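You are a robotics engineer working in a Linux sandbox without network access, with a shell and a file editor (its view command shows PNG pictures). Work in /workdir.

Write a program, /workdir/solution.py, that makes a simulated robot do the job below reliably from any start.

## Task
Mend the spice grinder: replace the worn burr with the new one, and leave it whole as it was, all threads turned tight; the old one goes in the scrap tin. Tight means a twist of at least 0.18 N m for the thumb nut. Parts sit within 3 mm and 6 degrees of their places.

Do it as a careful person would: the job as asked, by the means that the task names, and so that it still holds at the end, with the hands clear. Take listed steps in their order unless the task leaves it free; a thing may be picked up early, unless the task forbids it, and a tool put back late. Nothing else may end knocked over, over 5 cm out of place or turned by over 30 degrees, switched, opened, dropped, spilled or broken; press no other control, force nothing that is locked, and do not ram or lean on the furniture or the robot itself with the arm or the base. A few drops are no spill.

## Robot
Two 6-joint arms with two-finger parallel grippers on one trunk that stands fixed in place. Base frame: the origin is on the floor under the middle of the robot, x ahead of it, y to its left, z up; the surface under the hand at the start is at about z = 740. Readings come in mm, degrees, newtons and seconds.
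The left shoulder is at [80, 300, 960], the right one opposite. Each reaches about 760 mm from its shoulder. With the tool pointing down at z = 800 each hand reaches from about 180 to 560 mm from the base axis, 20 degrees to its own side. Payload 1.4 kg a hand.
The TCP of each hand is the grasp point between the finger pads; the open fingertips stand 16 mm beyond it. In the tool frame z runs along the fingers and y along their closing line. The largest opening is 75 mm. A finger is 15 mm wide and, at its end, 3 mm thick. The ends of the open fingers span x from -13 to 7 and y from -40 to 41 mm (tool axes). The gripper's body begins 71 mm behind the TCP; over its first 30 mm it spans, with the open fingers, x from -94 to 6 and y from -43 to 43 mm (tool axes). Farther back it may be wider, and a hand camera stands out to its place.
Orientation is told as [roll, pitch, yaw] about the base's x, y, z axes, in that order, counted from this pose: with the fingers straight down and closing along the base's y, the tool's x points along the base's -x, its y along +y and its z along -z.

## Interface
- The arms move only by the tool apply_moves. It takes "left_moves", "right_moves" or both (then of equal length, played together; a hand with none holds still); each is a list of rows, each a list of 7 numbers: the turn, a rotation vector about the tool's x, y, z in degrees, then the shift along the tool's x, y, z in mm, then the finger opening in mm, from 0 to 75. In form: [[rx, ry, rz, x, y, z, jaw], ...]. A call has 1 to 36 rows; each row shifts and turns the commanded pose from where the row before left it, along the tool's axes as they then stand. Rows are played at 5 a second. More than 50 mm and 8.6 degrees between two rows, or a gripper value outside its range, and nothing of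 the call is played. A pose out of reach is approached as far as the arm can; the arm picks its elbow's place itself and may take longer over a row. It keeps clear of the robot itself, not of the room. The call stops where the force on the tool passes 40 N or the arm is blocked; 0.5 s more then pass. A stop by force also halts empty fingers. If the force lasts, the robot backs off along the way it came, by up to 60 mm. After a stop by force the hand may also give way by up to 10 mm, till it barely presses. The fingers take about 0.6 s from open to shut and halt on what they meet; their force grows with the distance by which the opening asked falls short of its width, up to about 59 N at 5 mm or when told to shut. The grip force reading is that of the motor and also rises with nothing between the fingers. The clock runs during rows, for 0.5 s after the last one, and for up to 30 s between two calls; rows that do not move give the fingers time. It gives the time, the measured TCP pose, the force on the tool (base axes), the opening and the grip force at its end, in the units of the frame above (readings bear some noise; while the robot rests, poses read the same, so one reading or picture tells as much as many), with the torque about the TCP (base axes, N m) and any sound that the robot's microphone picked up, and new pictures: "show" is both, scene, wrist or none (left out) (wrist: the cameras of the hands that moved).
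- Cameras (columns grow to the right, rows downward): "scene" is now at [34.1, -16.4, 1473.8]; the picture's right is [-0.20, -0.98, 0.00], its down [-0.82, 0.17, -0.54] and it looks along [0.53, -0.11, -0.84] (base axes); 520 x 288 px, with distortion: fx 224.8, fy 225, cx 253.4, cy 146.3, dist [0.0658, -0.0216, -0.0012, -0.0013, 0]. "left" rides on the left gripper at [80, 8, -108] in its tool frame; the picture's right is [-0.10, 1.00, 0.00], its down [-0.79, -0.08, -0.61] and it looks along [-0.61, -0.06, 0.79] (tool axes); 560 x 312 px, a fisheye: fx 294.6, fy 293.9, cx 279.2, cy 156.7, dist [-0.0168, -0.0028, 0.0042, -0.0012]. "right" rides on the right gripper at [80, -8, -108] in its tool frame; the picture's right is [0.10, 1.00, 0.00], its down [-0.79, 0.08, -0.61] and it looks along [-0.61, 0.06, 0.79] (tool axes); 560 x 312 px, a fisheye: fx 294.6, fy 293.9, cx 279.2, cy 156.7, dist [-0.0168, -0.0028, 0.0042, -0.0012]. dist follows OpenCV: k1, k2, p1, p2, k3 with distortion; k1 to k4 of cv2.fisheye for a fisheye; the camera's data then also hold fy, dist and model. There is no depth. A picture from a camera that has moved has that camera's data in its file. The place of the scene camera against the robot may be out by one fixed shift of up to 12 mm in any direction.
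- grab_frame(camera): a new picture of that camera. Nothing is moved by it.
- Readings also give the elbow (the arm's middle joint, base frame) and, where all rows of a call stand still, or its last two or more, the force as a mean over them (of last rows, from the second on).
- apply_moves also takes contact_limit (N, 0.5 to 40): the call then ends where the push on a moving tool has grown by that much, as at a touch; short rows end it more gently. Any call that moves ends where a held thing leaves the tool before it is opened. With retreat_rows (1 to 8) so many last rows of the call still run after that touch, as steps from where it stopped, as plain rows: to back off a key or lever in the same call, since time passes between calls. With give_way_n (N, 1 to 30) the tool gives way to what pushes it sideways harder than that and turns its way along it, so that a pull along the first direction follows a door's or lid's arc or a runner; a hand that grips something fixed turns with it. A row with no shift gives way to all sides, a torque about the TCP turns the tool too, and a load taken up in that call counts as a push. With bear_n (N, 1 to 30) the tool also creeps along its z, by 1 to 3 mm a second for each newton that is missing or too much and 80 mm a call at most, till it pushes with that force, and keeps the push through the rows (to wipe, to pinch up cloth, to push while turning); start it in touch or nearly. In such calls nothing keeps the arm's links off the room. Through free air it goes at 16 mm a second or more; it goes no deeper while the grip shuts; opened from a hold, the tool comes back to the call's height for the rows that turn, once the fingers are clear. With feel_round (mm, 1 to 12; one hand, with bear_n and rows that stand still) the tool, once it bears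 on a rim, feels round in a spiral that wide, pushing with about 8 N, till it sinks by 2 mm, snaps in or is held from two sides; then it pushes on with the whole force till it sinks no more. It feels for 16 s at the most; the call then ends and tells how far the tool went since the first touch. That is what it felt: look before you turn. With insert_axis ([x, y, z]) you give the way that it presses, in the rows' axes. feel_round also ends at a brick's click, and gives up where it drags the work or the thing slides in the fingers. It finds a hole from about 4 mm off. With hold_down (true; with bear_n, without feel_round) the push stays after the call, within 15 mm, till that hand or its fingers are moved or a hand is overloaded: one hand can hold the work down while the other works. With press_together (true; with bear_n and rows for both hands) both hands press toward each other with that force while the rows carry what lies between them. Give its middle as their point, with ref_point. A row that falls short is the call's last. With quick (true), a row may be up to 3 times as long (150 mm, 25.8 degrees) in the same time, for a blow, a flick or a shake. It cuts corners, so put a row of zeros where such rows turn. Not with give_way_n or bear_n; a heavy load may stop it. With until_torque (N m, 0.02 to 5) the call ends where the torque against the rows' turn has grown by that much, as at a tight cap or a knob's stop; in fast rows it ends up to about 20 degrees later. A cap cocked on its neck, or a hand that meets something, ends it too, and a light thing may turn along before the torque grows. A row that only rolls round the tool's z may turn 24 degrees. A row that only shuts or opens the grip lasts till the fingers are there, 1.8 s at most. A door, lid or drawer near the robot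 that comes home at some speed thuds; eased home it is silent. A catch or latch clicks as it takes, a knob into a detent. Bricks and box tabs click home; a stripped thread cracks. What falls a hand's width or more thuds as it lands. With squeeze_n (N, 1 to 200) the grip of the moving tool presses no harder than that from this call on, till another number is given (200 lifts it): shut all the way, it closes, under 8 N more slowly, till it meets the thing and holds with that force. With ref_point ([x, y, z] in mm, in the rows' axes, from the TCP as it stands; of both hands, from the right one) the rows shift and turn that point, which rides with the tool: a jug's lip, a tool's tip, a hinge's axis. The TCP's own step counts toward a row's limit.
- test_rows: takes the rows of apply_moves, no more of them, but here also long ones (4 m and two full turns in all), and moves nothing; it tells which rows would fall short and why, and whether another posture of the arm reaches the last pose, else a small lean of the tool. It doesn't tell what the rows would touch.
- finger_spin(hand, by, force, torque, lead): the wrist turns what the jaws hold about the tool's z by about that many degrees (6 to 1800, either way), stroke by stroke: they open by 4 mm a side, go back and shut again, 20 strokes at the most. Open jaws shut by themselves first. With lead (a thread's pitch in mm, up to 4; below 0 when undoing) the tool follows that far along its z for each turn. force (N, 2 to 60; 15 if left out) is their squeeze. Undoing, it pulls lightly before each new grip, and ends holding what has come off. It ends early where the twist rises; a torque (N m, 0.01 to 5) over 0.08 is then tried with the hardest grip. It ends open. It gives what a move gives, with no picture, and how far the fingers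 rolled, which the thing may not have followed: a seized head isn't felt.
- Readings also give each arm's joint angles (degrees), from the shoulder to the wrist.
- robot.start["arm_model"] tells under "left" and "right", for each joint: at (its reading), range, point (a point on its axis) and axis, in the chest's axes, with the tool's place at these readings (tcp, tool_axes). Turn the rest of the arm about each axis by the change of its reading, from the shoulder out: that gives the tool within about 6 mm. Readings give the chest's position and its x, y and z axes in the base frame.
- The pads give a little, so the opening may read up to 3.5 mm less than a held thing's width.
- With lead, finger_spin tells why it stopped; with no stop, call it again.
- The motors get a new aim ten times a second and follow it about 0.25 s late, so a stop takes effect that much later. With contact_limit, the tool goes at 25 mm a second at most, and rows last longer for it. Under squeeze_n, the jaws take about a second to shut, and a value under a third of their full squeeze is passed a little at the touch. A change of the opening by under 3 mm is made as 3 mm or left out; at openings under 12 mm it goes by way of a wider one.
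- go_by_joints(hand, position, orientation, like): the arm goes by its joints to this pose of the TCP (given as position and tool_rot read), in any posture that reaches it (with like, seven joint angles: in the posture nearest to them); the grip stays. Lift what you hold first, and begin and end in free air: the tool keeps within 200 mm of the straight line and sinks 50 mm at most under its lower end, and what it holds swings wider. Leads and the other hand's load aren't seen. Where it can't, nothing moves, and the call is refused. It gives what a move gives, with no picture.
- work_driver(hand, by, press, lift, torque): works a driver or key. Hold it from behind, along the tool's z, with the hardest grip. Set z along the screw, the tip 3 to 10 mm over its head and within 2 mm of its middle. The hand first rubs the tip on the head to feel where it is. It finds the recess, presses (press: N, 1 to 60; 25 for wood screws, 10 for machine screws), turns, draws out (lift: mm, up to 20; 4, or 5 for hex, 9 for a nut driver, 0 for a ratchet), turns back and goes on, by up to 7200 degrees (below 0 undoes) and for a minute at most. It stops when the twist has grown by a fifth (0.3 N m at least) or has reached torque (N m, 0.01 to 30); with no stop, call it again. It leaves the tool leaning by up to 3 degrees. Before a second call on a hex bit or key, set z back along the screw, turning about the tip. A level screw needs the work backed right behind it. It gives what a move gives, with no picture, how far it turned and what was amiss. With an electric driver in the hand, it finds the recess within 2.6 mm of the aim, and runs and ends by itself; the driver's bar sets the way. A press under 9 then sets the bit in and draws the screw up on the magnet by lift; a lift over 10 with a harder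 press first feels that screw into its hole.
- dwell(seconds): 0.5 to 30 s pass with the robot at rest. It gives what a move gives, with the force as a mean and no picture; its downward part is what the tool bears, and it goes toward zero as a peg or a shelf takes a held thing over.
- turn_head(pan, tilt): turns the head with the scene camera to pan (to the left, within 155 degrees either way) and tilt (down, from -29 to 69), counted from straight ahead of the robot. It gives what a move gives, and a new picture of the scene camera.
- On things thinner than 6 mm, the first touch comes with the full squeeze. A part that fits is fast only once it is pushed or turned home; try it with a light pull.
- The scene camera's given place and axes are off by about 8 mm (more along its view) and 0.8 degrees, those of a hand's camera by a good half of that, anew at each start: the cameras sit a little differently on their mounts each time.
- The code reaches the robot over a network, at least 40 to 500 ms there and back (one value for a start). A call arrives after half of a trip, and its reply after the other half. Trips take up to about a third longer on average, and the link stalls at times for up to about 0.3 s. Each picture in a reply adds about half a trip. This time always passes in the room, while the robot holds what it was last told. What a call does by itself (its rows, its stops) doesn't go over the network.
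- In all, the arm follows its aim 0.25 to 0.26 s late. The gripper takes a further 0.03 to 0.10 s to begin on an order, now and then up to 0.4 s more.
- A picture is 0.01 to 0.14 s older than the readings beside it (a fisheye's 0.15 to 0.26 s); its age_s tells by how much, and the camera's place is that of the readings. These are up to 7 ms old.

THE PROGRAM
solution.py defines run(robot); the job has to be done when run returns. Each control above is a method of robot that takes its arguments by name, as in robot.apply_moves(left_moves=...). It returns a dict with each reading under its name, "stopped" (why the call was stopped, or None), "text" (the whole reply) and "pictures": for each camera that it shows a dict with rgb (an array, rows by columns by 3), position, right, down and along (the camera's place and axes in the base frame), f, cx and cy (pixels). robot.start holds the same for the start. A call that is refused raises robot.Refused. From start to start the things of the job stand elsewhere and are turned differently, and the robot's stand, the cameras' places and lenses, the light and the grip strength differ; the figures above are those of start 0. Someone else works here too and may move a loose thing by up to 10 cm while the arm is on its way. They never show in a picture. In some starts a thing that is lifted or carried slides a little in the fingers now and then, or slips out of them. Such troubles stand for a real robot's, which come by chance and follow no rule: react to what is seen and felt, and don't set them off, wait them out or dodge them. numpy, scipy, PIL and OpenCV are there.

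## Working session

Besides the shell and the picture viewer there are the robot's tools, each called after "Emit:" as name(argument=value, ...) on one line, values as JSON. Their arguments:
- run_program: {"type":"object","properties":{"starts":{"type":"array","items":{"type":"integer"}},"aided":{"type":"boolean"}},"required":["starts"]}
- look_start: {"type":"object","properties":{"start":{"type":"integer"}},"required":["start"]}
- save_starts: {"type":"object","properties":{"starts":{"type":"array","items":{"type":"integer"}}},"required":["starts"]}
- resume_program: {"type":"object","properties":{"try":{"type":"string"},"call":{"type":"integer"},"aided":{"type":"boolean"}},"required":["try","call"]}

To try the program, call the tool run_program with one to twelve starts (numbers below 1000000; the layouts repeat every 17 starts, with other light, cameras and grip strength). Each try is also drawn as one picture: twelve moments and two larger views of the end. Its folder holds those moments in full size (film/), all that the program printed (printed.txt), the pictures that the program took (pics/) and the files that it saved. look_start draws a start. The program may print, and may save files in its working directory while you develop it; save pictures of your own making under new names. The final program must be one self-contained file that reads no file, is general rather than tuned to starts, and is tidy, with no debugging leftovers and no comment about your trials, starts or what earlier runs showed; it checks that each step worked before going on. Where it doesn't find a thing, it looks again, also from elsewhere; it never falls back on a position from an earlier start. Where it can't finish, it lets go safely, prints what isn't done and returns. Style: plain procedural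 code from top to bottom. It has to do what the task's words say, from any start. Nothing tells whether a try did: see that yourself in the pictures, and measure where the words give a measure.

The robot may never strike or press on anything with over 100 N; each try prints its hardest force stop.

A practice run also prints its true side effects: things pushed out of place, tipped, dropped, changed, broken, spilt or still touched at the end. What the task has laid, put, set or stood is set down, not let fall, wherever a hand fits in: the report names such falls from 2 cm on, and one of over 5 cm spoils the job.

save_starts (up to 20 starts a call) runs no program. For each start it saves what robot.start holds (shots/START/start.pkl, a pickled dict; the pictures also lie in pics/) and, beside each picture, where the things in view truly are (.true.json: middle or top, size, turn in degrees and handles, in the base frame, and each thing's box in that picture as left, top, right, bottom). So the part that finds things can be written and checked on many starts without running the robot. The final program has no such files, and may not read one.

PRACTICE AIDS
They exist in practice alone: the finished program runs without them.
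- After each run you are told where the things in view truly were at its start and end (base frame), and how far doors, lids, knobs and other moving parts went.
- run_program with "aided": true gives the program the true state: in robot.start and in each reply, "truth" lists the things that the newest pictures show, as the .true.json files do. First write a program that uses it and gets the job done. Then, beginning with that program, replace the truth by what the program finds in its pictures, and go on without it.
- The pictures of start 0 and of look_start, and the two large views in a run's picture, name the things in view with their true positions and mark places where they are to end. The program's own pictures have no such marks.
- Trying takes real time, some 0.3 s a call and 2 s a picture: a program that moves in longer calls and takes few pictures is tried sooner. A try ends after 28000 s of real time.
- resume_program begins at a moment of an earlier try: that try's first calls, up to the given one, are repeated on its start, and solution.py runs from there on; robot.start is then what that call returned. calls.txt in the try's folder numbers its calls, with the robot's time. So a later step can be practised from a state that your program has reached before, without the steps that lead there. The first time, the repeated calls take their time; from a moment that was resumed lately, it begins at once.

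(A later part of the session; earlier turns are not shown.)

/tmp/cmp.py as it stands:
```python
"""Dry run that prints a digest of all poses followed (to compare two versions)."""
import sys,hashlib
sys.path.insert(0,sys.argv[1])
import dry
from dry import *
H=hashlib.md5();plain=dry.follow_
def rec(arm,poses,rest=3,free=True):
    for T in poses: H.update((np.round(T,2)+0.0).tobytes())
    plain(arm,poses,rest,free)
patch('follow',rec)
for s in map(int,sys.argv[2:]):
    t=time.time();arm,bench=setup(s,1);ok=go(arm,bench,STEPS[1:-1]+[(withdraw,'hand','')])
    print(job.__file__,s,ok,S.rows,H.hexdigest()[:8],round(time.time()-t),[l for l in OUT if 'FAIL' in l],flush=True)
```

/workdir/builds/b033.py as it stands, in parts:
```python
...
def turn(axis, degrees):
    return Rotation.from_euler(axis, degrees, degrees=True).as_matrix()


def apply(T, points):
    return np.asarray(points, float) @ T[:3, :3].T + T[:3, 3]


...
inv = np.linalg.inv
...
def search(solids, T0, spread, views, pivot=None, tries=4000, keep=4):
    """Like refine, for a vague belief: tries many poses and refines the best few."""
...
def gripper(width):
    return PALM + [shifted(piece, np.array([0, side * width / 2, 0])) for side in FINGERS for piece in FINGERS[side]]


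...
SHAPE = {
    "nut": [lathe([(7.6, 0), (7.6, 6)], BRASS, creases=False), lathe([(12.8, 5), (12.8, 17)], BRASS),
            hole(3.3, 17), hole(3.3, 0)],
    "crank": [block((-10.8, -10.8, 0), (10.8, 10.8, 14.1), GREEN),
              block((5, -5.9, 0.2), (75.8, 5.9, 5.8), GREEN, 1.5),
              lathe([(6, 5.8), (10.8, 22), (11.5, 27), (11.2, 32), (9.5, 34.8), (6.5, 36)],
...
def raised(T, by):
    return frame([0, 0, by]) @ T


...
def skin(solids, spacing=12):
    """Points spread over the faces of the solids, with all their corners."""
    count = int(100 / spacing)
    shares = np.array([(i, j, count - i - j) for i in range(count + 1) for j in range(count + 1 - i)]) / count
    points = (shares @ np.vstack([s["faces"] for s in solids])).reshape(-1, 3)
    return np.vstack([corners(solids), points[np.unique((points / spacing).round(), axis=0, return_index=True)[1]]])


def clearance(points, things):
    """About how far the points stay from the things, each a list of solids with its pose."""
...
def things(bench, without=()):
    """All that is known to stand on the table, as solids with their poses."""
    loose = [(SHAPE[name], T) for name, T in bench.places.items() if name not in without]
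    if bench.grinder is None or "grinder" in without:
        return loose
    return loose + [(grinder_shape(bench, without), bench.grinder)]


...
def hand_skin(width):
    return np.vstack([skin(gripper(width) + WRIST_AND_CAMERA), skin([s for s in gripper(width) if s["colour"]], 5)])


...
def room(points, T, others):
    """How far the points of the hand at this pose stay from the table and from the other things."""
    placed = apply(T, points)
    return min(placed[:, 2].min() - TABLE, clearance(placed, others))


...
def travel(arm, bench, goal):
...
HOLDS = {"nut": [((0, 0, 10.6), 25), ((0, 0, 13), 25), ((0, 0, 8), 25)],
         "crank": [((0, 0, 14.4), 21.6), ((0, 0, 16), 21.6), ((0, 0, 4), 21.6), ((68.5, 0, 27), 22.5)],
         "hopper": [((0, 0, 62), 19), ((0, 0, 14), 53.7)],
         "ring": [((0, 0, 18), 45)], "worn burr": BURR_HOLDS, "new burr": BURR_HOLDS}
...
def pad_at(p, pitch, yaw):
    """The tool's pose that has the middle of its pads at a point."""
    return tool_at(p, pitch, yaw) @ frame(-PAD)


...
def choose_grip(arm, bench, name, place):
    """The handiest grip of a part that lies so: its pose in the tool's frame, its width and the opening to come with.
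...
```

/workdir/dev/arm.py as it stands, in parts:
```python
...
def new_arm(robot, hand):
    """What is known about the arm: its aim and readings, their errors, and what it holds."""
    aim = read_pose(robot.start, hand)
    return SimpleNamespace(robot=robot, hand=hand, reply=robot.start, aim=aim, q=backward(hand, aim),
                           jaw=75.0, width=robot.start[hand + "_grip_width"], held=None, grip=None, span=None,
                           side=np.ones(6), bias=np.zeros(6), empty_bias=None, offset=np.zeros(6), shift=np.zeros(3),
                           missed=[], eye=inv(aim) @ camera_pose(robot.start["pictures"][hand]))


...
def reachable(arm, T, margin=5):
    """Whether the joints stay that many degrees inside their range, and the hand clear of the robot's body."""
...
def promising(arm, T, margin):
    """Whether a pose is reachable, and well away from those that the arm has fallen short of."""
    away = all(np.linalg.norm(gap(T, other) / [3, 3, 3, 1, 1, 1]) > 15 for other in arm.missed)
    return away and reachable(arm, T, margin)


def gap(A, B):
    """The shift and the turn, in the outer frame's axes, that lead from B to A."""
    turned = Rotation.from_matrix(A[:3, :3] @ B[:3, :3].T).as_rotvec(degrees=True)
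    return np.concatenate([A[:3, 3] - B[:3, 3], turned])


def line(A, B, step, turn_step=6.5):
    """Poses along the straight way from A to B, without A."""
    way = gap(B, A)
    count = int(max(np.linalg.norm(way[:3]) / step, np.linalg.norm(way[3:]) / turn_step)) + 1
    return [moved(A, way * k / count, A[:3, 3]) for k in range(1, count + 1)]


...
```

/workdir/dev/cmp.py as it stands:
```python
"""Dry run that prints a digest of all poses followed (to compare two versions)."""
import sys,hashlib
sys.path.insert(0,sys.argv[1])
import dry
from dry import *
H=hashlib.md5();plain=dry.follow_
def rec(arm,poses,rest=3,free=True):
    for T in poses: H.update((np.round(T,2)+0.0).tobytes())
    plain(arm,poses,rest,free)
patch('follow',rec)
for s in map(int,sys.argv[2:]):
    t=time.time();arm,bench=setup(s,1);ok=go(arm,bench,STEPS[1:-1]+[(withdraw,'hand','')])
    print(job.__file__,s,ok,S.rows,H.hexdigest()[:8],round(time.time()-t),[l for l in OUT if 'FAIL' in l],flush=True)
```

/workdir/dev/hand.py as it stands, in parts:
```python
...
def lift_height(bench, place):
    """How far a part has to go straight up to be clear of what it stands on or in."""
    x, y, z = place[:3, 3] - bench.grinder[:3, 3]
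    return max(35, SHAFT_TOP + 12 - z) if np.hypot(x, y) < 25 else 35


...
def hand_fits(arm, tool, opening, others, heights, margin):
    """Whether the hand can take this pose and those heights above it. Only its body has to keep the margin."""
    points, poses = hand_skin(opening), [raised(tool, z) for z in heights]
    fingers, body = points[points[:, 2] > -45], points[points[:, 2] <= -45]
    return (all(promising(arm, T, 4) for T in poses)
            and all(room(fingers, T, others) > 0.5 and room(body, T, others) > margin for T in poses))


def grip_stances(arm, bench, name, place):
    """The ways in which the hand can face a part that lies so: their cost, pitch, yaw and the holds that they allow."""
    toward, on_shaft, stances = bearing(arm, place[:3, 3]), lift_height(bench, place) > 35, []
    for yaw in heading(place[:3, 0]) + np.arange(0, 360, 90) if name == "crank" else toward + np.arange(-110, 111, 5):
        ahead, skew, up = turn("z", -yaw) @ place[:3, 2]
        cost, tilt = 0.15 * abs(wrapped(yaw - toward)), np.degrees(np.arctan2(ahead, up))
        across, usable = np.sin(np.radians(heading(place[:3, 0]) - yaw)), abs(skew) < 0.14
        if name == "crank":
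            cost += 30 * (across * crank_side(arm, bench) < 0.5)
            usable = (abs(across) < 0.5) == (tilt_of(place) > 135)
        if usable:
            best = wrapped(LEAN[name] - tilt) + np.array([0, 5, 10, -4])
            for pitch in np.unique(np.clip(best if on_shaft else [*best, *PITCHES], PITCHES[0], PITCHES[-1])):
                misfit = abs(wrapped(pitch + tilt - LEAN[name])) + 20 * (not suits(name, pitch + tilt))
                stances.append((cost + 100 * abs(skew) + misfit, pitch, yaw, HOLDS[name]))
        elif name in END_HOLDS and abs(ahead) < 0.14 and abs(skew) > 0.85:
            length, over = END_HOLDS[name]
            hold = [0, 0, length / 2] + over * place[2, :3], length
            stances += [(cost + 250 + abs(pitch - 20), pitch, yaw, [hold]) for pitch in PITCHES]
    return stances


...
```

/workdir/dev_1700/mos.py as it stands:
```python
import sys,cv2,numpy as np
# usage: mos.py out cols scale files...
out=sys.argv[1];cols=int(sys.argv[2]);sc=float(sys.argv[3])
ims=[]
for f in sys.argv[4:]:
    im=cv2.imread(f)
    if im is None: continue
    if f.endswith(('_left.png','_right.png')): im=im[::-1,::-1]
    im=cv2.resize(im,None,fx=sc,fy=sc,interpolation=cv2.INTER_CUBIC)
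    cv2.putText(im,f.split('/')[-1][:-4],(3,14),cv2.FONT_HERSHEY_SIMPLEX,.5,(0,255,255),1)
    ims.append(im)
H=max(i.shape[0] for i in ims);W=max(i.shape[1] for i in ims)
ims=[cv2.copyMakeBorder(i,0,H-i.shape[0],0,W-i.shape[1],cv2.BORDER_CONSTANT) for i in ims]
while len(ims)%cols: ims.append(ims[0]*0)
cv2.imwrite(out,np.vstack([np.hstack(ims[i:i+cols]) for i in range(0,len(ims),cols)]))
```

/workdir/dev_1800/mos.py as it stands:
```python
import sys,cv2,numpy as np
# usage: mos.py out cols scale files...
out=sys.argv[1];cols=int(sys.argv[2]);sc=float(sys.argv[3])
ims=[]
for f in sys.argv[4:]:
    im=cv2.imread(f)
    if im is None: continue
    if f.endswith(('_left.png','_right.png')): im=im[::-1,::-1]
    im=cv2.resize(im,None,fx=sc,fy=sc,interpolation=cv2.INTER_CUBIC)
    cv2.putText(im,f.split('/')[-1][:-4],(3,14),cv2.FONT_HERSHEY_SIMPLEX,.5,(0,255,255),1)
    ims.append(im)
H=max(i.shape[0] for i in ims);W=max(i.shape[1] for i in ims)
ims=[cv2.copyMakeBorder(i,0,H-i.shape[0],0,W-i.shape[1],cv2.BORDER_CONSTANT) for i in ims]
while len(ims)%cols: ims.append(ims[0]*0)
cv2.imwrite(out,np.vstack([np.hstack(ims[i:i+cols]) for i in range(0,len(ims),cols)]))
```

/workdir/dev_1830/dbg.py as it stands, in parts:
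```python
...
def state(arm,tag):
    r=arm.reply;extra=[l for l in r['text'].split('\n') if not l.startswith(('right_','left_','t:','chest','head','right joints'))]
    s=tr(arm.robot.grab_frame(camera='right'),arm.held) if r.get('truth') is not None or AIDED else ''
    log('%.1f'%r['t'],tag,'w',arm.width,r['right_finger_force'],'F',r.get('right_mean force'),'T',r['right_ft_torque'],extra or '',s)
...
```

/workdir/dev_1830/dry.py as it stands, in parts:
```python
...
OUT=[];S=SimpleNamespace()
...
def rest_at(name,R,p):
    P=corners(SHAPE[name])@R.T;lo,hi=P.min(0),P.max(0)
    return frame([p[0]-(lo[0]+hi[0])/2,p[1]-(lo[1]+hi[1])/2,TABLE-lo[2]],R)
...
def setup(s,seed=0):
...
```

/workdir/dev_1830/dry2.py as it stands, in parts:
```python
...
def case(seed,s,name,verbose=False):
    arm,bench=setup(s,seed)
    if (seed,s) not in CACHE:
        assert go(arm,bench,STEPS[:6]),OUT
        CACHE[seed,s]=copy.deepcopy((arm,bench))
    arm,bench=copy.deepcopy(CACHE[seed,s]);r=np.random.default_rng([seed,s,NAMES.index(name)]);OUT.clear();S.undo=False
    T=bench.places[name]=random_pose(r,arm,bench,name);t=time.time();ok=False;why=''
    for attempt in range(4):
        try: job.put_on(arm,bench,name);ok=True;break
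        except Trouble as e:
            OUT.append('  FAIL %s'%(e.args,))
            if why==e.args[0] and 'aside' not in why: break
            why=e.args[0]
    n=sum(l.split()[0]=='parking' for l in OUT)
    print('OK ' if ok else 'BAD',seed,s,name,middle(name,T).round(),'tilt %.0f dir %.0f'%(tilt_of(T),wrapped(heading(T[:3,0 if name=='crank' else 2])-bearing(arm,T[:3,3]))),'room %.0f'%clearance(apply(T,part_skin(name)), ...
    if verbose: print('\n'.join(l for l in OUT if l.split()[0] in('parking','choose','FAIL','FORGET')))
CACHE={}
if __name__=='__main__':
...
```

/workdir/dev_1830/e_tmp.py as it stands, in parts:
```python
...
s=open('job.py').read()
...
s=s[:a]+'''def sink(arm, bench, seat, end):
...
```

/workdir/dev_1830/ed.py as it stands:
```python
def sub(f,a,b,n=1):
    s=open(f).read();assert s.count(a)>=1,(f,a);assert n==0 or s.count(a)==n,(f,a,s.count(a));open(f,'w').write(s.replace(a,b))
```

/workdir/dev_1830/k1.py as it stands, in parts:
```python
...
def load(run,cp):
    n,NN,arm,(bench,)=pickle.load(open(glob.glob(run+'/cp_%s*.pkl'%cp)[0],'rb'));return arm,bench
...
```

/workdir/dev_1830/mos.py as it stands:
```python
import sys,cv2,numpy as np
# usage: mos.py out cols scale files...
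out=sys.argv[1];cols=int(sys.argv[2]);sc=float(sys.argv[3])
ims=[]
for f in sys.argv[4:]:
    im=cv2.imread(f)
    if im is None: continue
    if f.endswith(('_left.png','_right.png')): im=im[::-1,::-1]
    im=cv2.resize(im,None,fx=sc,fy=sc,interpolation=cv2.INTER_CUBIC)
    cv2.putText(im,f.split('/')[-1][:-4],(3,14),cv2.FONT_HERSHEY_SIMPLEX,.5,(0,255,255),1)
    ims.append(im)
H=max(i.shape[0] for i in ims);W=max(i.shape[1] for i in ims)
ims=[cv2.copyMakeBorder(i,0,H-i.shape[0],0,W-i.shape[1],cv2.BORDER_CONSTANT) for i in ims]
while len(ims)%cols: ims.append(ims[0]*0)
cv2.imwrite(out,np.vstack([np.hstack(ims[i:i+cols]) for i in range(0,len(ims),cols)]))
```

View /tmp/m.png

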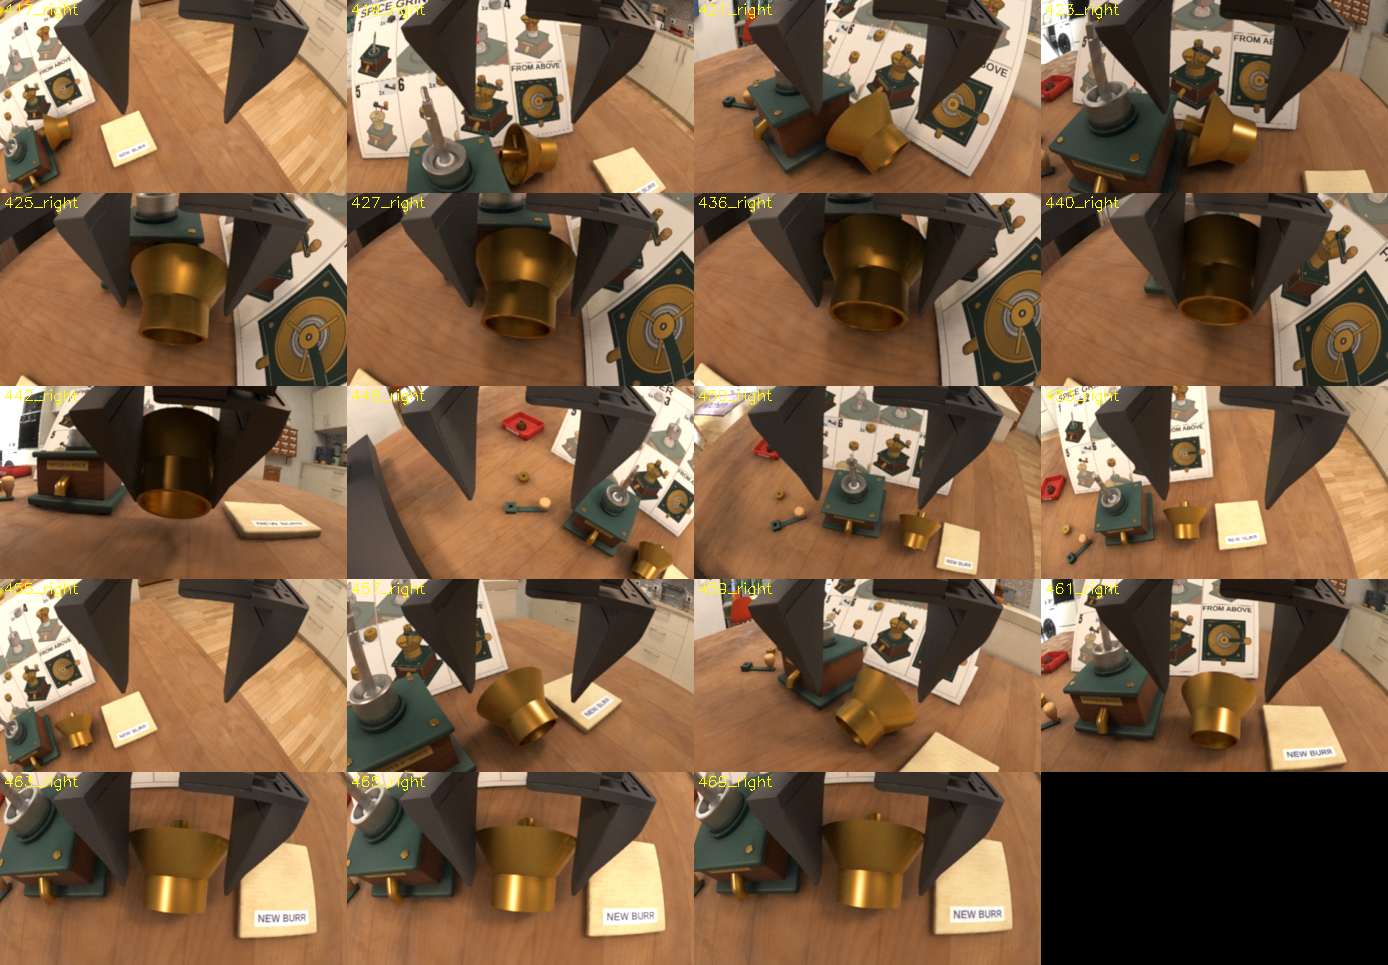

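```bash
cd /workdir/dev; cat > z1.py <<'EOF'
from dry import *
import json
arm,bench=setup(103%17,0)
bench.fitted=['new burr','ring'];bench.places.pop('new burr')
def first_touch(name,grip):
    for w in range(75,5,-1):
        pts=skin([s for s in gripper(w) if s['colour']],2.5)
        if clearance(pts,[(SHAPE[name],grip)])<0: return w
for d in (0,8,-8,30,60,90,180):
    T=rest_at('hopper',turn('z',d)@turn('y',72),np.array([468,-296.,0]));bench.places['hopper']=T
    g=choose_grip(arm,bench,'hopper',T)
    print(d,OUT[-1] if g else None,'| first touch at',g and first_touch('hopper',g[0]),'wanted',g and g[1])
for n in (463,465,469,490,492,495,516,518,523):
    j=json.load(open('/workdir/runs/033_start103/pics/%d_right.json'%n));print(n,j['position'],j['along'])
EOF
python3 z1.py; python3 mos.py /tmp/m.png 3 0.8 /workdir/runs/033_start103/pics/{495,523,549}_right.png
```

```text
0   choose hopper cost 35 pitch -16 side 0 [ 0  0 14] 22 16 lean 56 | first touch at 75 wanted 53.7
8   choose hopper cost 38 pitch -16 side 10 [ 0  0 14] 22 16 lean 56 | first touch at 75 wanted 53.7
-8   choose hopper cost 36 pitch -16 side -10 [ 0  0 14] 22 16 lean 56 | first touch at 75 wanted 53.7
30   choose hopper cost 47 pitch -8 side 30 [ 0  0 62] 22 16 lean 64 | first touch at 75 wanted 19
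60   choose hopper cost 61 pitch -8 side 65 [ 0  0 62] 22 5 lean 64 | first touch at 75 wanted 19
90   choose hopper cost 58 pitch -8 side 95 [ 0  0 14] 22 16 lean 64 | first touch at 75 wanted 53.7
180   choose hopper cost 61 pitch 46 side 0 [ 0  0 62] 22 16 lean -26 | first touch at 75 wanted 19
463 [387.5, -298.4, 930.8] [0.3608, 0.0266, -0.9323]
465 [387.7, -297.2, 928.7] [0.357, 0.0249, -0.9338]
469 [386.4, -297.8, 924.1] [0.3549, 0.0225, -0.9346]
490 [387.2, -297.4, 931.2] [0.3609, 0.0181, -0.9324]
492 [387.8, -297.9, 927.4] [0.3659, 0.0202, -0.9305]
495 [389.6, -298.4, 927.2] [0.3498, 0.0211, -0.9366]
516 [389.8, -300.5, 929.5] [0.3715, 0.0229, -0.9282]
518 [392.7, -300.2, 927.8] [0.3682, 0.0242, -0.9294]
523 [391.6, -300.3, 924.0] [0.3717, 0.024, -0.9281]
```

View /tmp/m.png

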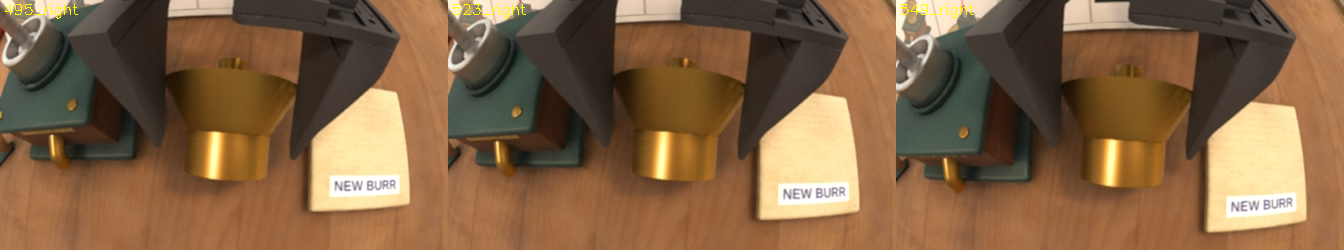

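```bash
cd /workdir/dev; cat > z2.py <<'EOF'
from dry import *
PTS={w:skin([s for s in gripper(w) if s['colour']],2.5) for w in range(10,76)}
def first_touch(name,grip):
    for w in range(75,9,-1):
        if clearance(PTS[w],[(SHAPE[name],grip)])<-0.3: return w
    return 0
leans=list(range(-180,180,15))
print(' '*28,' '.join('%4d'%l for l in leans))
for name in ('hopper','ring','nut','new burr'):
    for point,width in HOLDS[name]:
        row=[];row2=[]
        for lean in leans:
            grip=inv(pad_at(point,lean,0));row.append(first_touch(name,grip))
            row2.append(clearance(hand_skin(round(width)+4),[(SHAPE[name],grip)]))
        print('%-9s %-12s %4.1f '%(name,point,width),' '.join('%4d'%v for v in row))
        print(' '*28,' '.join('%4.0f'%v for v in row2))
EOF
python3 z2.py; grep -h "choose hopper" ../runs/0[12][0-9]_*/log.txt ../runs/03*/log.txt | awk '{h=$0; sub(/.*\[/,"",h); sub(/\].*/,"",h); print h, "lean", $NF}' | sort | uniq -c | sort -k4,4n -k6,6n
```

```text
                             -180 -165 -150 -135 -120 -105  -90  -75  -60  -45  -30  -15    0   15   30   45   60   75   90  105  120  135  150  165
hopper    (0, 0, 62)   19.0    75   75   75   75   75   75   75   75   75   75   75   75   18   75   75   75   75   75   18   75   75   75   75   75
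                              -15  -15  -15  -15  -15  -15  -14  -10   -5   -2   -2   -1    1   -0   -1   -2   -2   -1   -0   -8  -12  -14  -15  -15
hopper    (0, 0, 14)   53.7    53   53   53   53   53   53   53   53   53   61   75   75   75   75   75   75   75   74   56   53   53   53   53   53
                                2    2    2    2    2    2    2    2    2   -2   -7   -8   -8   -9   -9   -9   -8   -5    0    2    2    2    2    2
ring      (0, 0, 18)   45.0    44   44   44   44   44   44   44   44   44   44   44   44   44   44   44   44   44   44   44   44   44   44   44   44
                                2    2    2    2    2    2    2    2    2    2    2    2    2    2    2    2    2    2    2    2    2    2    2    2
nut       (0, 0, 10.6) 25.0    24   24   24   24   24   24   24   24   24   24   24   24   24   24   24   24   24   24   24   24   24   24   24   24
                                2    2    2    2    2    2    2    2    2    2    2    2    2    2    2    2    2    2    2    2    2    2    2    2
nut       (0, 0, 13)   25.0    24   24   24   24   24   24   24   24   24   24   24   24   24   24   24   24   24   24   24   24   24   24   24   24
                                2    2    2    2    2    2    2    2    2    2    2    2    2    2    2    2    2    2    2    2    2    2    2    2
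nut       (0, 0, 8)    25.0    24   24   24   24   24   24   24   24   24   24   24   24   24   24   24   24   24   24   24   24   24   24   24   24
                                2    2    2    2    2    2    2    2    2    2    2    2    2    2    2    2    2    2    2    2    2    2    2    2
new burr  (0, 0, 11.5) 32.0    32   32   32   32   32   32   32   32   32   32   32   32   32   32   32   32   32   32   32   32   32   32   32   32
                                2    3    4    3    3    3    2    2    2    1    2    2    2    2    2    1    1    2    2    3    2    2    1    2
new burr  (0, 0, 14.3) 32.0    32   32   32   32   32   32   32   32   32   32   32   32   32   32   32   32   32   32   32   32   32   32   32   32
                                2    3    3    4    3    3    2    2    2    1    2    2    2    2    2    1    1    2    2    3    2    2    1    2
new burr  (0, 0, 7)    32.0    32   32   32   32   32   32   32   32   32   32   32   32   32   32   32   32   32   32   32   32   32   32   32   32
                                2    3    3    3    3    3    2    2    2    1    2    2    2    2    2    1    1    2    2    3    3    3    3    3
      1   choose hopper cost 29 pitch -7 side -45 0 22 16 lean 65 lean 65
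      1   choose hopper cost 58 pitch 29 side 0 1 22 16 lean 100 lean 100
      1   choose hopper cost 59 pitch 28 side 0 1 22 16 lean 100 lean 100
      1   choose hopper cost 60 pitch 29 side 10 1 22 16 lean 100 lean 100
      1   choose hopper cost 60 pitch 30 side -5 1 22 16 lean 100 lean 100
      1   choose hopper cost 60 pitch 30 side 10 1 22 16 lean 100 lean 100
      1   choose hopper cost 61 pitch 29 side -5 1 22 16 lean 100 lean 100
      1   choose hopper cost 61 pitch 29 side 0 1 22 16 lean 100 lean 100
      1   choose hopper cost 61 pitch 30 side 10 1 22 16 lean 100 lean 100
      1   choose hopper cost 62 pitch 29 side -5 1 22 16 lean 100 lean 100
      1   choose hopper cost 62 pitch 29 side 0 1 22 16 lean 100 lean 100
      1   choose hopper cost 62 pitch 30 side -5 1 22 16 lean 100 lean 100
      1   choose hopper cost 62 pitch 30 side 5 1 22 16 lean 100 lean 100
      1   choose hopper cost 62 pitch 46 side -20 0 22 lean -26 lean -26
      1   choose hopper cost 63 pitch 29 side -10 1 22 16 lean 100 lean 100
      1   choose hopper cost 63 pitch 29 side 10 1 22 16 lean 100 lean 100
      1   choose hopper cost 69 pitch 27 side -55 1 22 16 lean 100 lean 100
      2   choose hopper cost 59 pitch 30 side 5 1 22 16 lean 100 lean 100
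      2   choose hopper cost 61 pitch 29 side 10 1 22 16 lean 100 lean 100
      2   choose hopper cost 62 pitch 30 side 0 1 22 16 lean 100 lean 100
      3   choose hopper cost 60 pitch 30 side 0 1 22 16 lean 100 lean 100
      3   choose hopper cost 61 pitch 30 side 0 1 22 16 lean 100 lean 100
      4   choose hopper cost 58 pitch 30 side 0 1 22 16 lean 100 lean 100
      5   choose hopper cost 59 pitch 30 side 0 1 22 16 lean 100 lean 100
      8   choose hopper cost -16 pitch 30 side 0 0 22 16 lean 30 lean 30
     11   choose hopper cost -5 pitch 30 side 0 0 22 5 lean 30 lean 30
     53   choose hopper cost 0 pitch 30 side 0 0 22 lean 30 lean 30
      1  0  0 14 lean -52
      1  0  0 14 lean -34
      1  0  0 14 lean -26
      1  0  0 14 lean 80
      1  0  0 14 lean 92
      2  0  0 62 lean -37
      1  0  0 62 lean -36
      2  0  0 62 lean -27
    112  0  0 62 lean 30
      1  0  0 62 lean 56
      1  0  0 62 lean 65
```

```bash
cd /workdir; rm -rf dev_2010; mkdir dev_2010; cp dev/*.py dev/head.txt dev_2010/; cd dev; grep -n "def choose_grip" -A26 hand.py; grep -n "^def take" -A26 hand.py
```

```text
127:def choose_grip(arm, bench, name, place):
128-    """The handiest grip of a part that lies so: its pose in the tool's frame, its width and the opening to come with.
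129-
130-    Gives None where the hand has no room."""
131-    lift, others, itself = lift_height(bench, place), things(bench, [name]), [(SHAPE[name], place)]
132-    if lift == 35 and clearance(apply(raised(place, 20), part_skin(name)), others) < -4:
133-        return None
134-    spares = (12,) if name in bench.fitted and "burr" in name else (22, 12)
135-    options = [(cost + 4 * rank + 3 * (spare < 22) - margin, pitch, yaw, hold, spare, margin)
136-               for cost, pitch, yaw, allowed in grip_stances(arm, bench, name, place)
137-               for rank, hold in enumerate(allowed) for spare in spares for margin in ((5,) if lift > 35 else (5, 16))]
138-    for cost, pitch, yaw, (point, width), spare, margin in sorted(options, key=lambda option: option[:3]):
139-        tool, opening = pad_at(apply(place, point), pitch, yaw), min(75, round(width + spare))
140-        if (hand_fits(arm, tool, opening, others, (0, 14, 28, lift), margin)
141-                and all(clearance(apply(raised(tool, z), hand_skin(opening)), itself) > -3 for z in (0, 14))):
142-            log("  choose", name, "cost %.0f pitch %.0f side %.0f" % (cost, pitch, wrapped(yaw - bearing(arm, place[:3, 3]))), np.round(point), spare, margin, "lean %.0f" % lean_of(inv(tool) @ place))
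143-            return inv(tool) @ place, width, opening
144-    return None
145-
146-
147-def crank_side(arm, bench):
148-    """1 where the crank belongs to the left as the arm faces the grinder, -1 where to the right."""
149-    return np.sign(wrapped(yaw_of(bench.grinder) - bearing(arm, bench.grinder[:3, 3])))
150-
151-
152-def pose_of(bench, name):
153-    if name in bench.fitted:
185:def take(arm, bench, name):
186-    """Grips a part, wherever it is, and lifts it clear."""
187-    place = pose_of(bench, name)
188-    grip, width, arm.jaw = choose_grip(arm, bench, name, place) or make_room(arm, bench, name)
189-    travel(arm, bench, raised(place @ inv(grip), 28))
190-    for height, least in ((8, 0.5 if name == "crank" else 0.36), (0, 0.3)):
191-        place = see_place(arm, bench, name, least)
192-        move(arm, raised(place @ inv(grip), height))
193-    settle(arm, place @ inv(grip), 0.8)
194-    close_on(arm, name, place if name in bench.fitted else see_place(arm, bench, name, 0.25), width)
195-    dbg.state(arm, "gripped")
196-    bench.places.pop(name, None)
197-    bench.fitted = [part for part in bench.fitted if part != name]
198-    lift = lift_height(bench, place)
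199-    for height in [*np.linspace(0, lift, int(lift / 36) + 2)[1:], lift]:
200-        move(arm, raised(place @ inv(grip), height), 6, rest=2)
201-        log("  lift", gap(tool_pose(arm), raised(place @ inv(grip), height)))
202-        if gap(tool_pose(arm) @ arm.grip, place)[2] < height - 26:
203-            move(arm, place @ inv(grip), 6, free=False)
204-            raise Trouble("the %s does not come up" % name, name)
205-    check_held(arm)
206-
207-
208-def parking_spots(arm, bench, shunned):
209-    """Places on the table with their costs, the best well back from its edge and far from the shunned part."""
210-    spots, rightmost = [], bearing(arm, bench.places.get("board", bench.grinder)[:3, 3]) - 5
211-    for angle in np.arange(max(rightmost, -40), 58, 3):
```

```bash
cd /workdir/dev; cat > e_tmp.py <<'EOF'
from ed import sub
sub('arm.py','''    away = all(np.linalg.norm(gap(T, other) / [3, 3, 3, 1, 1, 1]) > 15 for other in arm.missed)
    return away and reachable(arm, T, margin)
''','''    return reachable(arm, T, margin) and not any(alike(T, other) for other in arm.missed)
''')
sub('arm.py','''def line(A, B, step''','''def alike(A, B):
    """Whether two poses of the tool are much the same."""
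    return np.linalg.norm(gap(A, B) / [3, 3, 3, 1, 1, 1]) <= 15


def line(A, B, step''')
sub('arm.py','missed=[], eye=','missed=[], tried=[], eye=')
sub('hand.py','''def grip_stances(''','''def shuts_on(name, place, tool, width, opening):
    """Whether the open fingers get round a part that lies so, and meet no wider place of it as they shut."""
    above, around, shut = (clearance(apply(raised(tool, z), hand_skin(jaw)), [(SHAPE[name], place)])
                           for z, jaw in ((14, opening), (0, opening), (0, round(width) + 4)))
    return min(above, around) > -3 and shut > min(around, 0) - 0.5


def grip_stances(''')
sub('hand.py','''    Gives None where the hand has no room."""
    lift, others, itself = lift_height(bench, place), things(bench, [name]), [(SHAPE[name], place)]
''','''    One that has just failed twice comes last. Gives None where the hand has no room."""
    lift, others, last_resort = lift_height(bench, place), things(bench, [name]), None
''')
sub('hand.py','''        if (hand_fits(arm, tool, opening, others, (0, 14, 28, lift), margin)
                and all(clearance(apply(raised(tool, z), hand_skin(opening)), itself) > -3 for z in (0, 14))):
''','''        if hand_fits(arm, tool, opening, others, (0, 14, 28, lift), margin) and shuts_on(name, place, tool, width, opening):
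''')
sub('hand.py','''            return inv(tool) @ place, width, opening
    return None
''','''            if sum(alike(tool, other) for other in arm.tried) < 2:
                return inv(tool) @ place, width, opening
            last_resort = last_resort or (inv(tool) @ place, width, opening)
    return last_resort
''')
sub('hand.py','''    travel(arm, bench, raised(place @ inv(grip), 28))
    for height''','''    arm.tried.append(place @ inv(grip))
    travel(arm, bench, raised(place @ inv(grip), 28))
    for height''')
sub('hand.py','''    dbg.state(arm, "gripped")
''','''    dbg.state(arm, "gripped")
    arm.tried = []
''')
EOF
python3 e_tmp.py; sed -i 's/^CACHE={}/CACHE={}/; s/assert go(arm,bench,STEPS\[:6\]),OUT/assert go(arm,bench,STEPS[1:6]),OUT/' dry2.py; cp dry2.py ../dev_2010/; python3 z1.py | head -7; cd /tmp; L="0 1 2 3 4 5 6 7 8 9 10 11 12 13 14 15 16"; (OMP_NUM_THREADS=1 timeout 500 python3 cmp.py /workdir/dev_2010 $L > a.txt 2>&1 &  OMP_NUM_THREADS=1 timeout 500 python3 cmp.py /workdir/dev $L > b.txt 2>&1; wait); diff <(cut -d' ' -f2-5 a.txt) <(cut -d' ' -f2-5 b.txt) && echo same plain plans $(wc -l < b.txt)
```

```text
0   choose hopper cost 39 pitch -8 side 0 [ 0  0 62] 22 16 lean 64 | first touch at 75 wanted 19
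8   choose hopper cost 42 pitch -8 side 10 [ 0  0 62] 22 16 lean 64 | first touch at 75 wanted 19
-8   choose hopper cost 40 pitch -8 side -10 [ 0  0 62] 22 16 lean 64 | first touch at 75 wanted 19
30   choose hopper cost 47 pitch -8 side 30 [ 0  0 62] 22 16 lean 64 | first touch at 75 wanted 19
60   choose hopper cost 61 pitch -8 side 65 [ 0  0 62] 22 5 lean 64 | first touch at 75 wanted 19
90   choose hopper cost 72 pitch 10 side 95 [ 0  0 62] 22 16 lean 82 | first touch at 75 wanted 19
180   choose hopper cost 61 pitch 46 side 0 [ 0  0 62] 22 16 lean -26 | first touch at 75 wanted 19
same plain plans 17
```

```bash
cd /workdir; (for s in 1 2; do OMP_NUM_THREADS=1 timeout 270 python3 dev/dry2.py $s hopper; done 2>&1 | grep -v "^ " > /tmp/h_new.txt & for s in 1 2; do OMP_NUM_THREADS=1 timeout 270 python3 dev_2010/dry2.py $s hopper; done 2>&1 | grep -v "^ " > /tmp/h_old.txt; wait); grep -c OK /tmp/h_old.txt /tmp/h_new.txt; grep -v "^$" /tmp/h_new.txt | cut -c1-150
```

```text
/tmp/h_old.txt:34
/tmp/h_new.txt:34
OK  1 0 hopper [334.  33. 783.] tilt 72 dir -159 room 16 regrips 1  3s
OK  1 1 hopper [287. 121. 783.] tilt 72 dir -1 room 93 regrips 2  3s
OK  1 2 hopper [462. 112. 777.] tilt 0 dir -46 room 21 regrips 0  0s
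OK  1 3 hopper [ 524. -306.  783.] tilt 72 dir -109 room 13 regrips 0  0s
OK  1 4 hopper [411.  35. 783.] tilt 72 dir 131 room 48 regrips 1  2s
OK  1 5 hopper [390. 115. 783.] tilt 72 dir -53 room 49 regrips 2  4s
OK  1 6 hopper [352. 121. 783.] tilt 72 dir -171 room 37 regrips 1  4s
OK  1 7 hopper [ 554. -308.  783.] tilt 72 dir 87 room 15 regrips 2  7s
OK  1 8 hopper [340.  -4. 783.] tilt 72 dir 15 room 9 regrips 1  1s
OK  1 9 hopper [ 308. -125.  777.] tilt 0 dir -35 room 52 regrips 0  0s
OK  1 10 hopper [318. 172. 777.] tilt 0 dir -61 room 83 regrips 0  0s
OK  1 11 hopper [ 322. -143.  777.] tilt 0 dir -31 room 20 regrips 0  0s
OK  1 12 hopper [ 351. -117.  783.] tilt 72 dir 34 room 15 regrips 1  2s
OK  1 13 hopper [ 401. -174.  782.] tilt 153 dir 50 room 8 regrips 2  4s
OK  1 14 hopper [360.  51. 783.] tilt 72 dir -154 room 9 regrips 1  2s
OK  1 15 hopper [ 357. -126.  783.] tilt 72 dir 127 room 85 regrips 1  2s
OK  1 16 hopper [396.  52. 777.] tilt 0 dir -46 room 37 regrips 0  0s
OK  2 0 hopper [276. 182. 783.] tilt 72 dir 168 room 100 regrips 1  3s
OK  2 1 hopper [487. -34. 783.] tilt 72 dir -157 room 13 regrips 1  2s
OK  2 2 hopper [439. -74. 783.] tilt 72 dir -110 room 1 regrips 1  1s
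OK  2 3 hopper [ 459. -368.  783.] tilt 72 dir -87 room 29 regrips 0  1s
OK  2 4 hopper [379.  83. 782.] tilt 153 dir -78 room 76 regrips 2  5s
OK  2 5 hopper [334. 141. 777.] tilt 0 dir -58 room 100 regrips 0  0s
OK  2 6 hopper [404. 131. 777.] tilt 0 dir -51 room 66 regrips 0  0s
OK  2 7 hopper [ 550. -331.  782.] tilt 153 dir 11 room 33 regrips 3  10s
OK  2 8 hopper [388.  19. 777.] tilt 0 dir -44 room 1 regrips 0  0s
OK  2 9 hopper [ 340. -113.  783.] tilt 72 dir -72 room 22 regrips 1  4s
OK  2 10 hopper [361. 134. 782.] tilt 153 dir 95 room 27 regrips 1  4s
OK  2 11 hopper [307. -41. 783.] tilt 72 dir -87 room 1 regrips 1  1s
OK  2 12 hopper [315. -18. 777.] tilt 0 dir -48 room 13 regrips 0  0s
OK  2 13 hopper [ 383. -206.  777.] tilt 0 dir -16 room 38 regrips 0  0s
OK  2 14 hopper [382. 147. 782.] tilt 153 dir -110 room 68 regrips 1  4s
OK  2 15 hopper [354. -99. 783.] tilt 72 dir -86 room 56 regrips 0  1s
OK  2 16 hopper [397.  50. 777.] tilt 0 dir -46 room 37 regrips 0  0s
```

```bash
cd /workdir; python3 - <<'EOF'
import glob,re
for f in sorted(glob.glob('runs/0[123][0-9]_*/log.txt')):
    L=open(f).read().split('\n')
    for i,l in enumerate(L):
        if 'choose hopper' in l and '[' in l and not l.endswith('lean 30'):
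            out=[x.strip()[:75] for x in L[i+1:i+14] if re.search('settle|gripped|TROUBLE',x)][:2]
            print(f[5:-8],l.strip()[14:],'|',' | '.join(out))
EOF
```

```text
020_start72 cost 70 pitch 10 side -70 [ 0  0 14] 22 16 lean 80 | settle 5 [ 0.12 -0.97  1.81] | 851.8 gripped w 52.9 31.4 F [0.93, 1.19, -0.93] T [0.06, 0.07, -0.03]  base
020_start72 cost 69 pitch 46 side 40 [ 0  0 62] 22 16 lean -27 | settle 1 [ 0.62  0.07 -0.27] | 932.9 gripped w 18.0 31.4 F [-0.13, -1.22, 2.56] T [0.02, 0.06, 0.02]  base
031_start201 cost 53 pitch -8 side 80 [ 0  0 62] 22 16 lean 65 | settle 3 [ 0.52 -0.48 -0.1 ] | 2006.3 gripped w 18.0 33.0 F [0.78, 0.54, 2.38] T [0.04, 0.02, 0.02]  base 
031_start207 cost 66 pitch 46 side 5 [ 0  0 62] 22 16 lean -27 | settle 5 [-0.79 -0.67 -0.9 ] | 680.9 gripped w 18.9 31.3 F [-2.14, -0.59, 1.45] T [-0.1, 0.09, -0.05]  bas
031_start207 cost 75 pitch 38 side 15 [ 0  0 62] 22 16 lean -37 | settle 5 [ 6.96  3.15 26.99] | TROUBLE 768.1 ('the fingers missed the hopper', 'hopper')
031_start207 cost 77 pitch 38 side 15 [ 0  0 62] 22 16 lean -36 | settle 5 [4.15 2.13 8.49] | 850.9 gripped w 18.9 31.0 F [1.2, 0.24, 1.24] T [-0.09, 0.26, 0.1]  base [5
031_start207 cost 74 pitch 38 side 15 [ 0  0 62] 22 16 lean -37 | settle 2 [0.24 0.13 1.3 ] | 931.0 gripped w 18.9 30.6 F [-1.66, -1.05, 2.08] T [0.07, 0.08, 0.02]  base
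032_start213 cost 68 pitch 46 side -15 [ 0  0 14] 22 16 lean -26 | settle 5 [-0.79 -1.92 -1.14] | TROUBLE 562.5 ('stopped in row 1 (right hand): the held thing left the tool
032_start213 cost 77 pitch 38 side -15 [ 0  0 14] 22 16 lean -34 | TROUBLE 573.6 ("right hand out of reach, approached as far as the arm can:  | settle 5 [-1.11 -0.67 -1.5 ]
032_start213 cost 95 pitch 20 side -20 [ 0  0 14] 22 16 lean -52 | settle 5 [-1.11 -0.67 -1.5 ] | 598.4 gripped w 52.9 34.5 F [-1.34, -1.92, 1.09] T [0.04, 0.02, 0.01]  base
032_start213 cost 75 pitch 20 side 15 [ 0  0 14] 22 16 lean 92 | settle 2 [-0.22  0.41 -1.2 ] | 975.1 gripped w 52.9 35.2 F [6.94, -0.02, -0.63] T [-0.04, -0.07, 0.01]  ba
032_start213 cost 33 pitch -16 side 0 [ 0  0 62] 22 16 lean 56 | settle 5 [ 0.87  0.04 -0.04] | 1065.6 gripped w 18.8 34.0 F [-4.35, 0.08, 1.16] T [0.04, -0.08, 0.01]  bas
```

```bash
cd /workdir; (OMP_NUM_THREADS=1 timeout 560 python3 dev/dry2.py 3 2>&1 | grep -v "^ " > /tmp/h_new.txt & OMP_NUM_THREADS=1 timeout 560 python3 dev_2010/dry2.py 3 2>&1 | grep -v "^ " > /tmp/h_old.txt; wait); wc -l /tmp/h_old.txt /tmp/h_new.txt; grep -c OK /tmp/h_old.txt /tmp/h_new.txt; diff <(sed 's/ [0-9]*s$//' /tmp/h_old.txt) <(sed 's/ [0-9]*s$//' /tmp/h_new.txt); grep BAD /tmp/h_new.txt; cd runs/033_start111; N=$(ls pics/*.png | wc -l); python3 /workdir/dev/mos.py /tmp/m.png 5 0.5 $(ls pics/*.png | awk -v n=$N 'NR>n*0.56 && NR<n*0.72 && NR%2==0')
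```

```text
   85 /tmp/h_old.txt
   85 /tmp/h_new.txt
  170 total
/tmp/h_old.txt:83
/tmp/h_new.txt:82
38c38
< OK  3 7 hopper [ 594. -336.  783.] tilt 72 dir 119 room 50 regrips 1 
---
> BAD 3 7 hopper [ 594. -336.  783.] tilt 72 dir 119 room 50 regrips 0 the hopper lies out of reach
BAD 3 1 hopper [286. 220. 783.] tilt 72 dir 84 room 100 regrips 0 the hopper lies out of reach 1s
BAD 3 7 hopper [ 594. -336.  783.] tilt 72 dir 119 room 50 regrips 0 the hopper lies out of reach 3s
BAD 3 15 nut [ 529. -197.  753.] tilt 90 dir -34 room -0 regrips 0 the nut lies out of reach 4s
```

View /tmp/m.png

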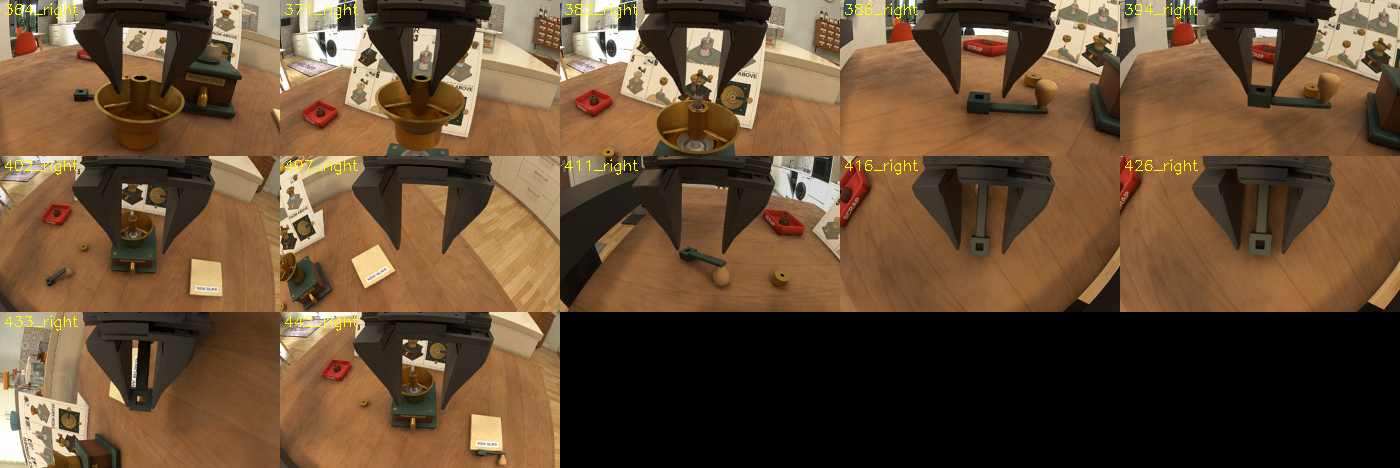

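```bash
cd /workdir/dev; python3 - <<'EOF'
from ed import sub
sub('hand.py','''        if hand_fits(arm, tool, opening, others, (0, 14, 28, lift), margin) and shuts_on(name, place, tool, width, opening):
''','''        if (hand_fits(arm, tool, opening, others, (0, 14, 28, lift), margin)
                and shuts_on(name, place, tool, width, opening)):
''')
EOF
cd ..; python3 dev/build.py && cp solution.py builds/b034.py; awk 'length>120' solution.py | wc -l; diff builds/b033.py solution.py | grep '^[<>]' | cut -c1-130; md5sum solution.py; cd runs/033_start111; N=$(ls pics/*.png | wc -l); python3 /workdir/dev/mos.py /tmp/m.png 4 0.6 $(ls pics/*.png | awk -F'[/_]' '$2>=300 && $2<=345' | awk 'NR%2==0' | head -8)
```

```text
1948 lines
0
<                            missed=[], eye=inv(aim) @ camera_pose(robot.start["pictures"][hand]))
>                            missed=[], tried=[], eye=inv(aim) @ camera_pose(robot.start["pictures"][hand]))
<     away = all(np.linalg.norm(gap(T, other) / [3, 3, 3, 1, 1, 1]) > 15 for other in arm.missed)
<     return away and reachable(arm, T, margin)
>     return reachable(arm, T, margin) and not any(alike(T, other) for other in arm.missed)
> def alike(A, B):
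>     """Whether two poses of the tool are much the same."""
>     return np.linalg.norm(gap(A, B) / [3, 3, 3, 1, 1, 1]) <= 15
> 
> 
> def shuts_on(name, place, tool, width, opening):
>     """Whether the open fingers get round a part that lies so, and meet no wider place of it as they shut."""
>     above, around, shut = (clearance(apply(raised(tool, z), hand_skin(jaw)), [(SHAPE[name], place)])
>                            for z, jaw in ((14, opening), (0, opening), (0, round(width) + 4)))
>     return min(above, around) > -3 and shut > min(around, 0) - 0.5
> 
> 
<     Gives None where the hand has no room."""
<     lift, others, itself = lift_height(bench, place), things(bench, [name]), [(SHAPE[name], place)]
>     One that has just failed twice comes last. Gives None where the hand has no room."""
>     lift, others, last_resort = lift_height(bench, place), things(bench, [name]), None
<                 and all(clearance(apply(raised(tool, z), hand_skin(opening)), itself) > -3 for z in (0, 14))):
<             return inv(tool) @ place, width, opening
<     return None
>                 and shuts_on(name, place, tool, width, opening)):
>             if sum(alike(tool, other) for other in arm.tried) < 2:
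>                 return inv(tool) @ place, width, opening
>             last_resort = last_resort or (inv(tool) @ place, width, opening)
>     return last_resort
>     arm.tried.append(place @ inv(grip))
>     arm.tried = []
861c70657c4a6ad5fd981fdda2eb7d75  solution.py
```

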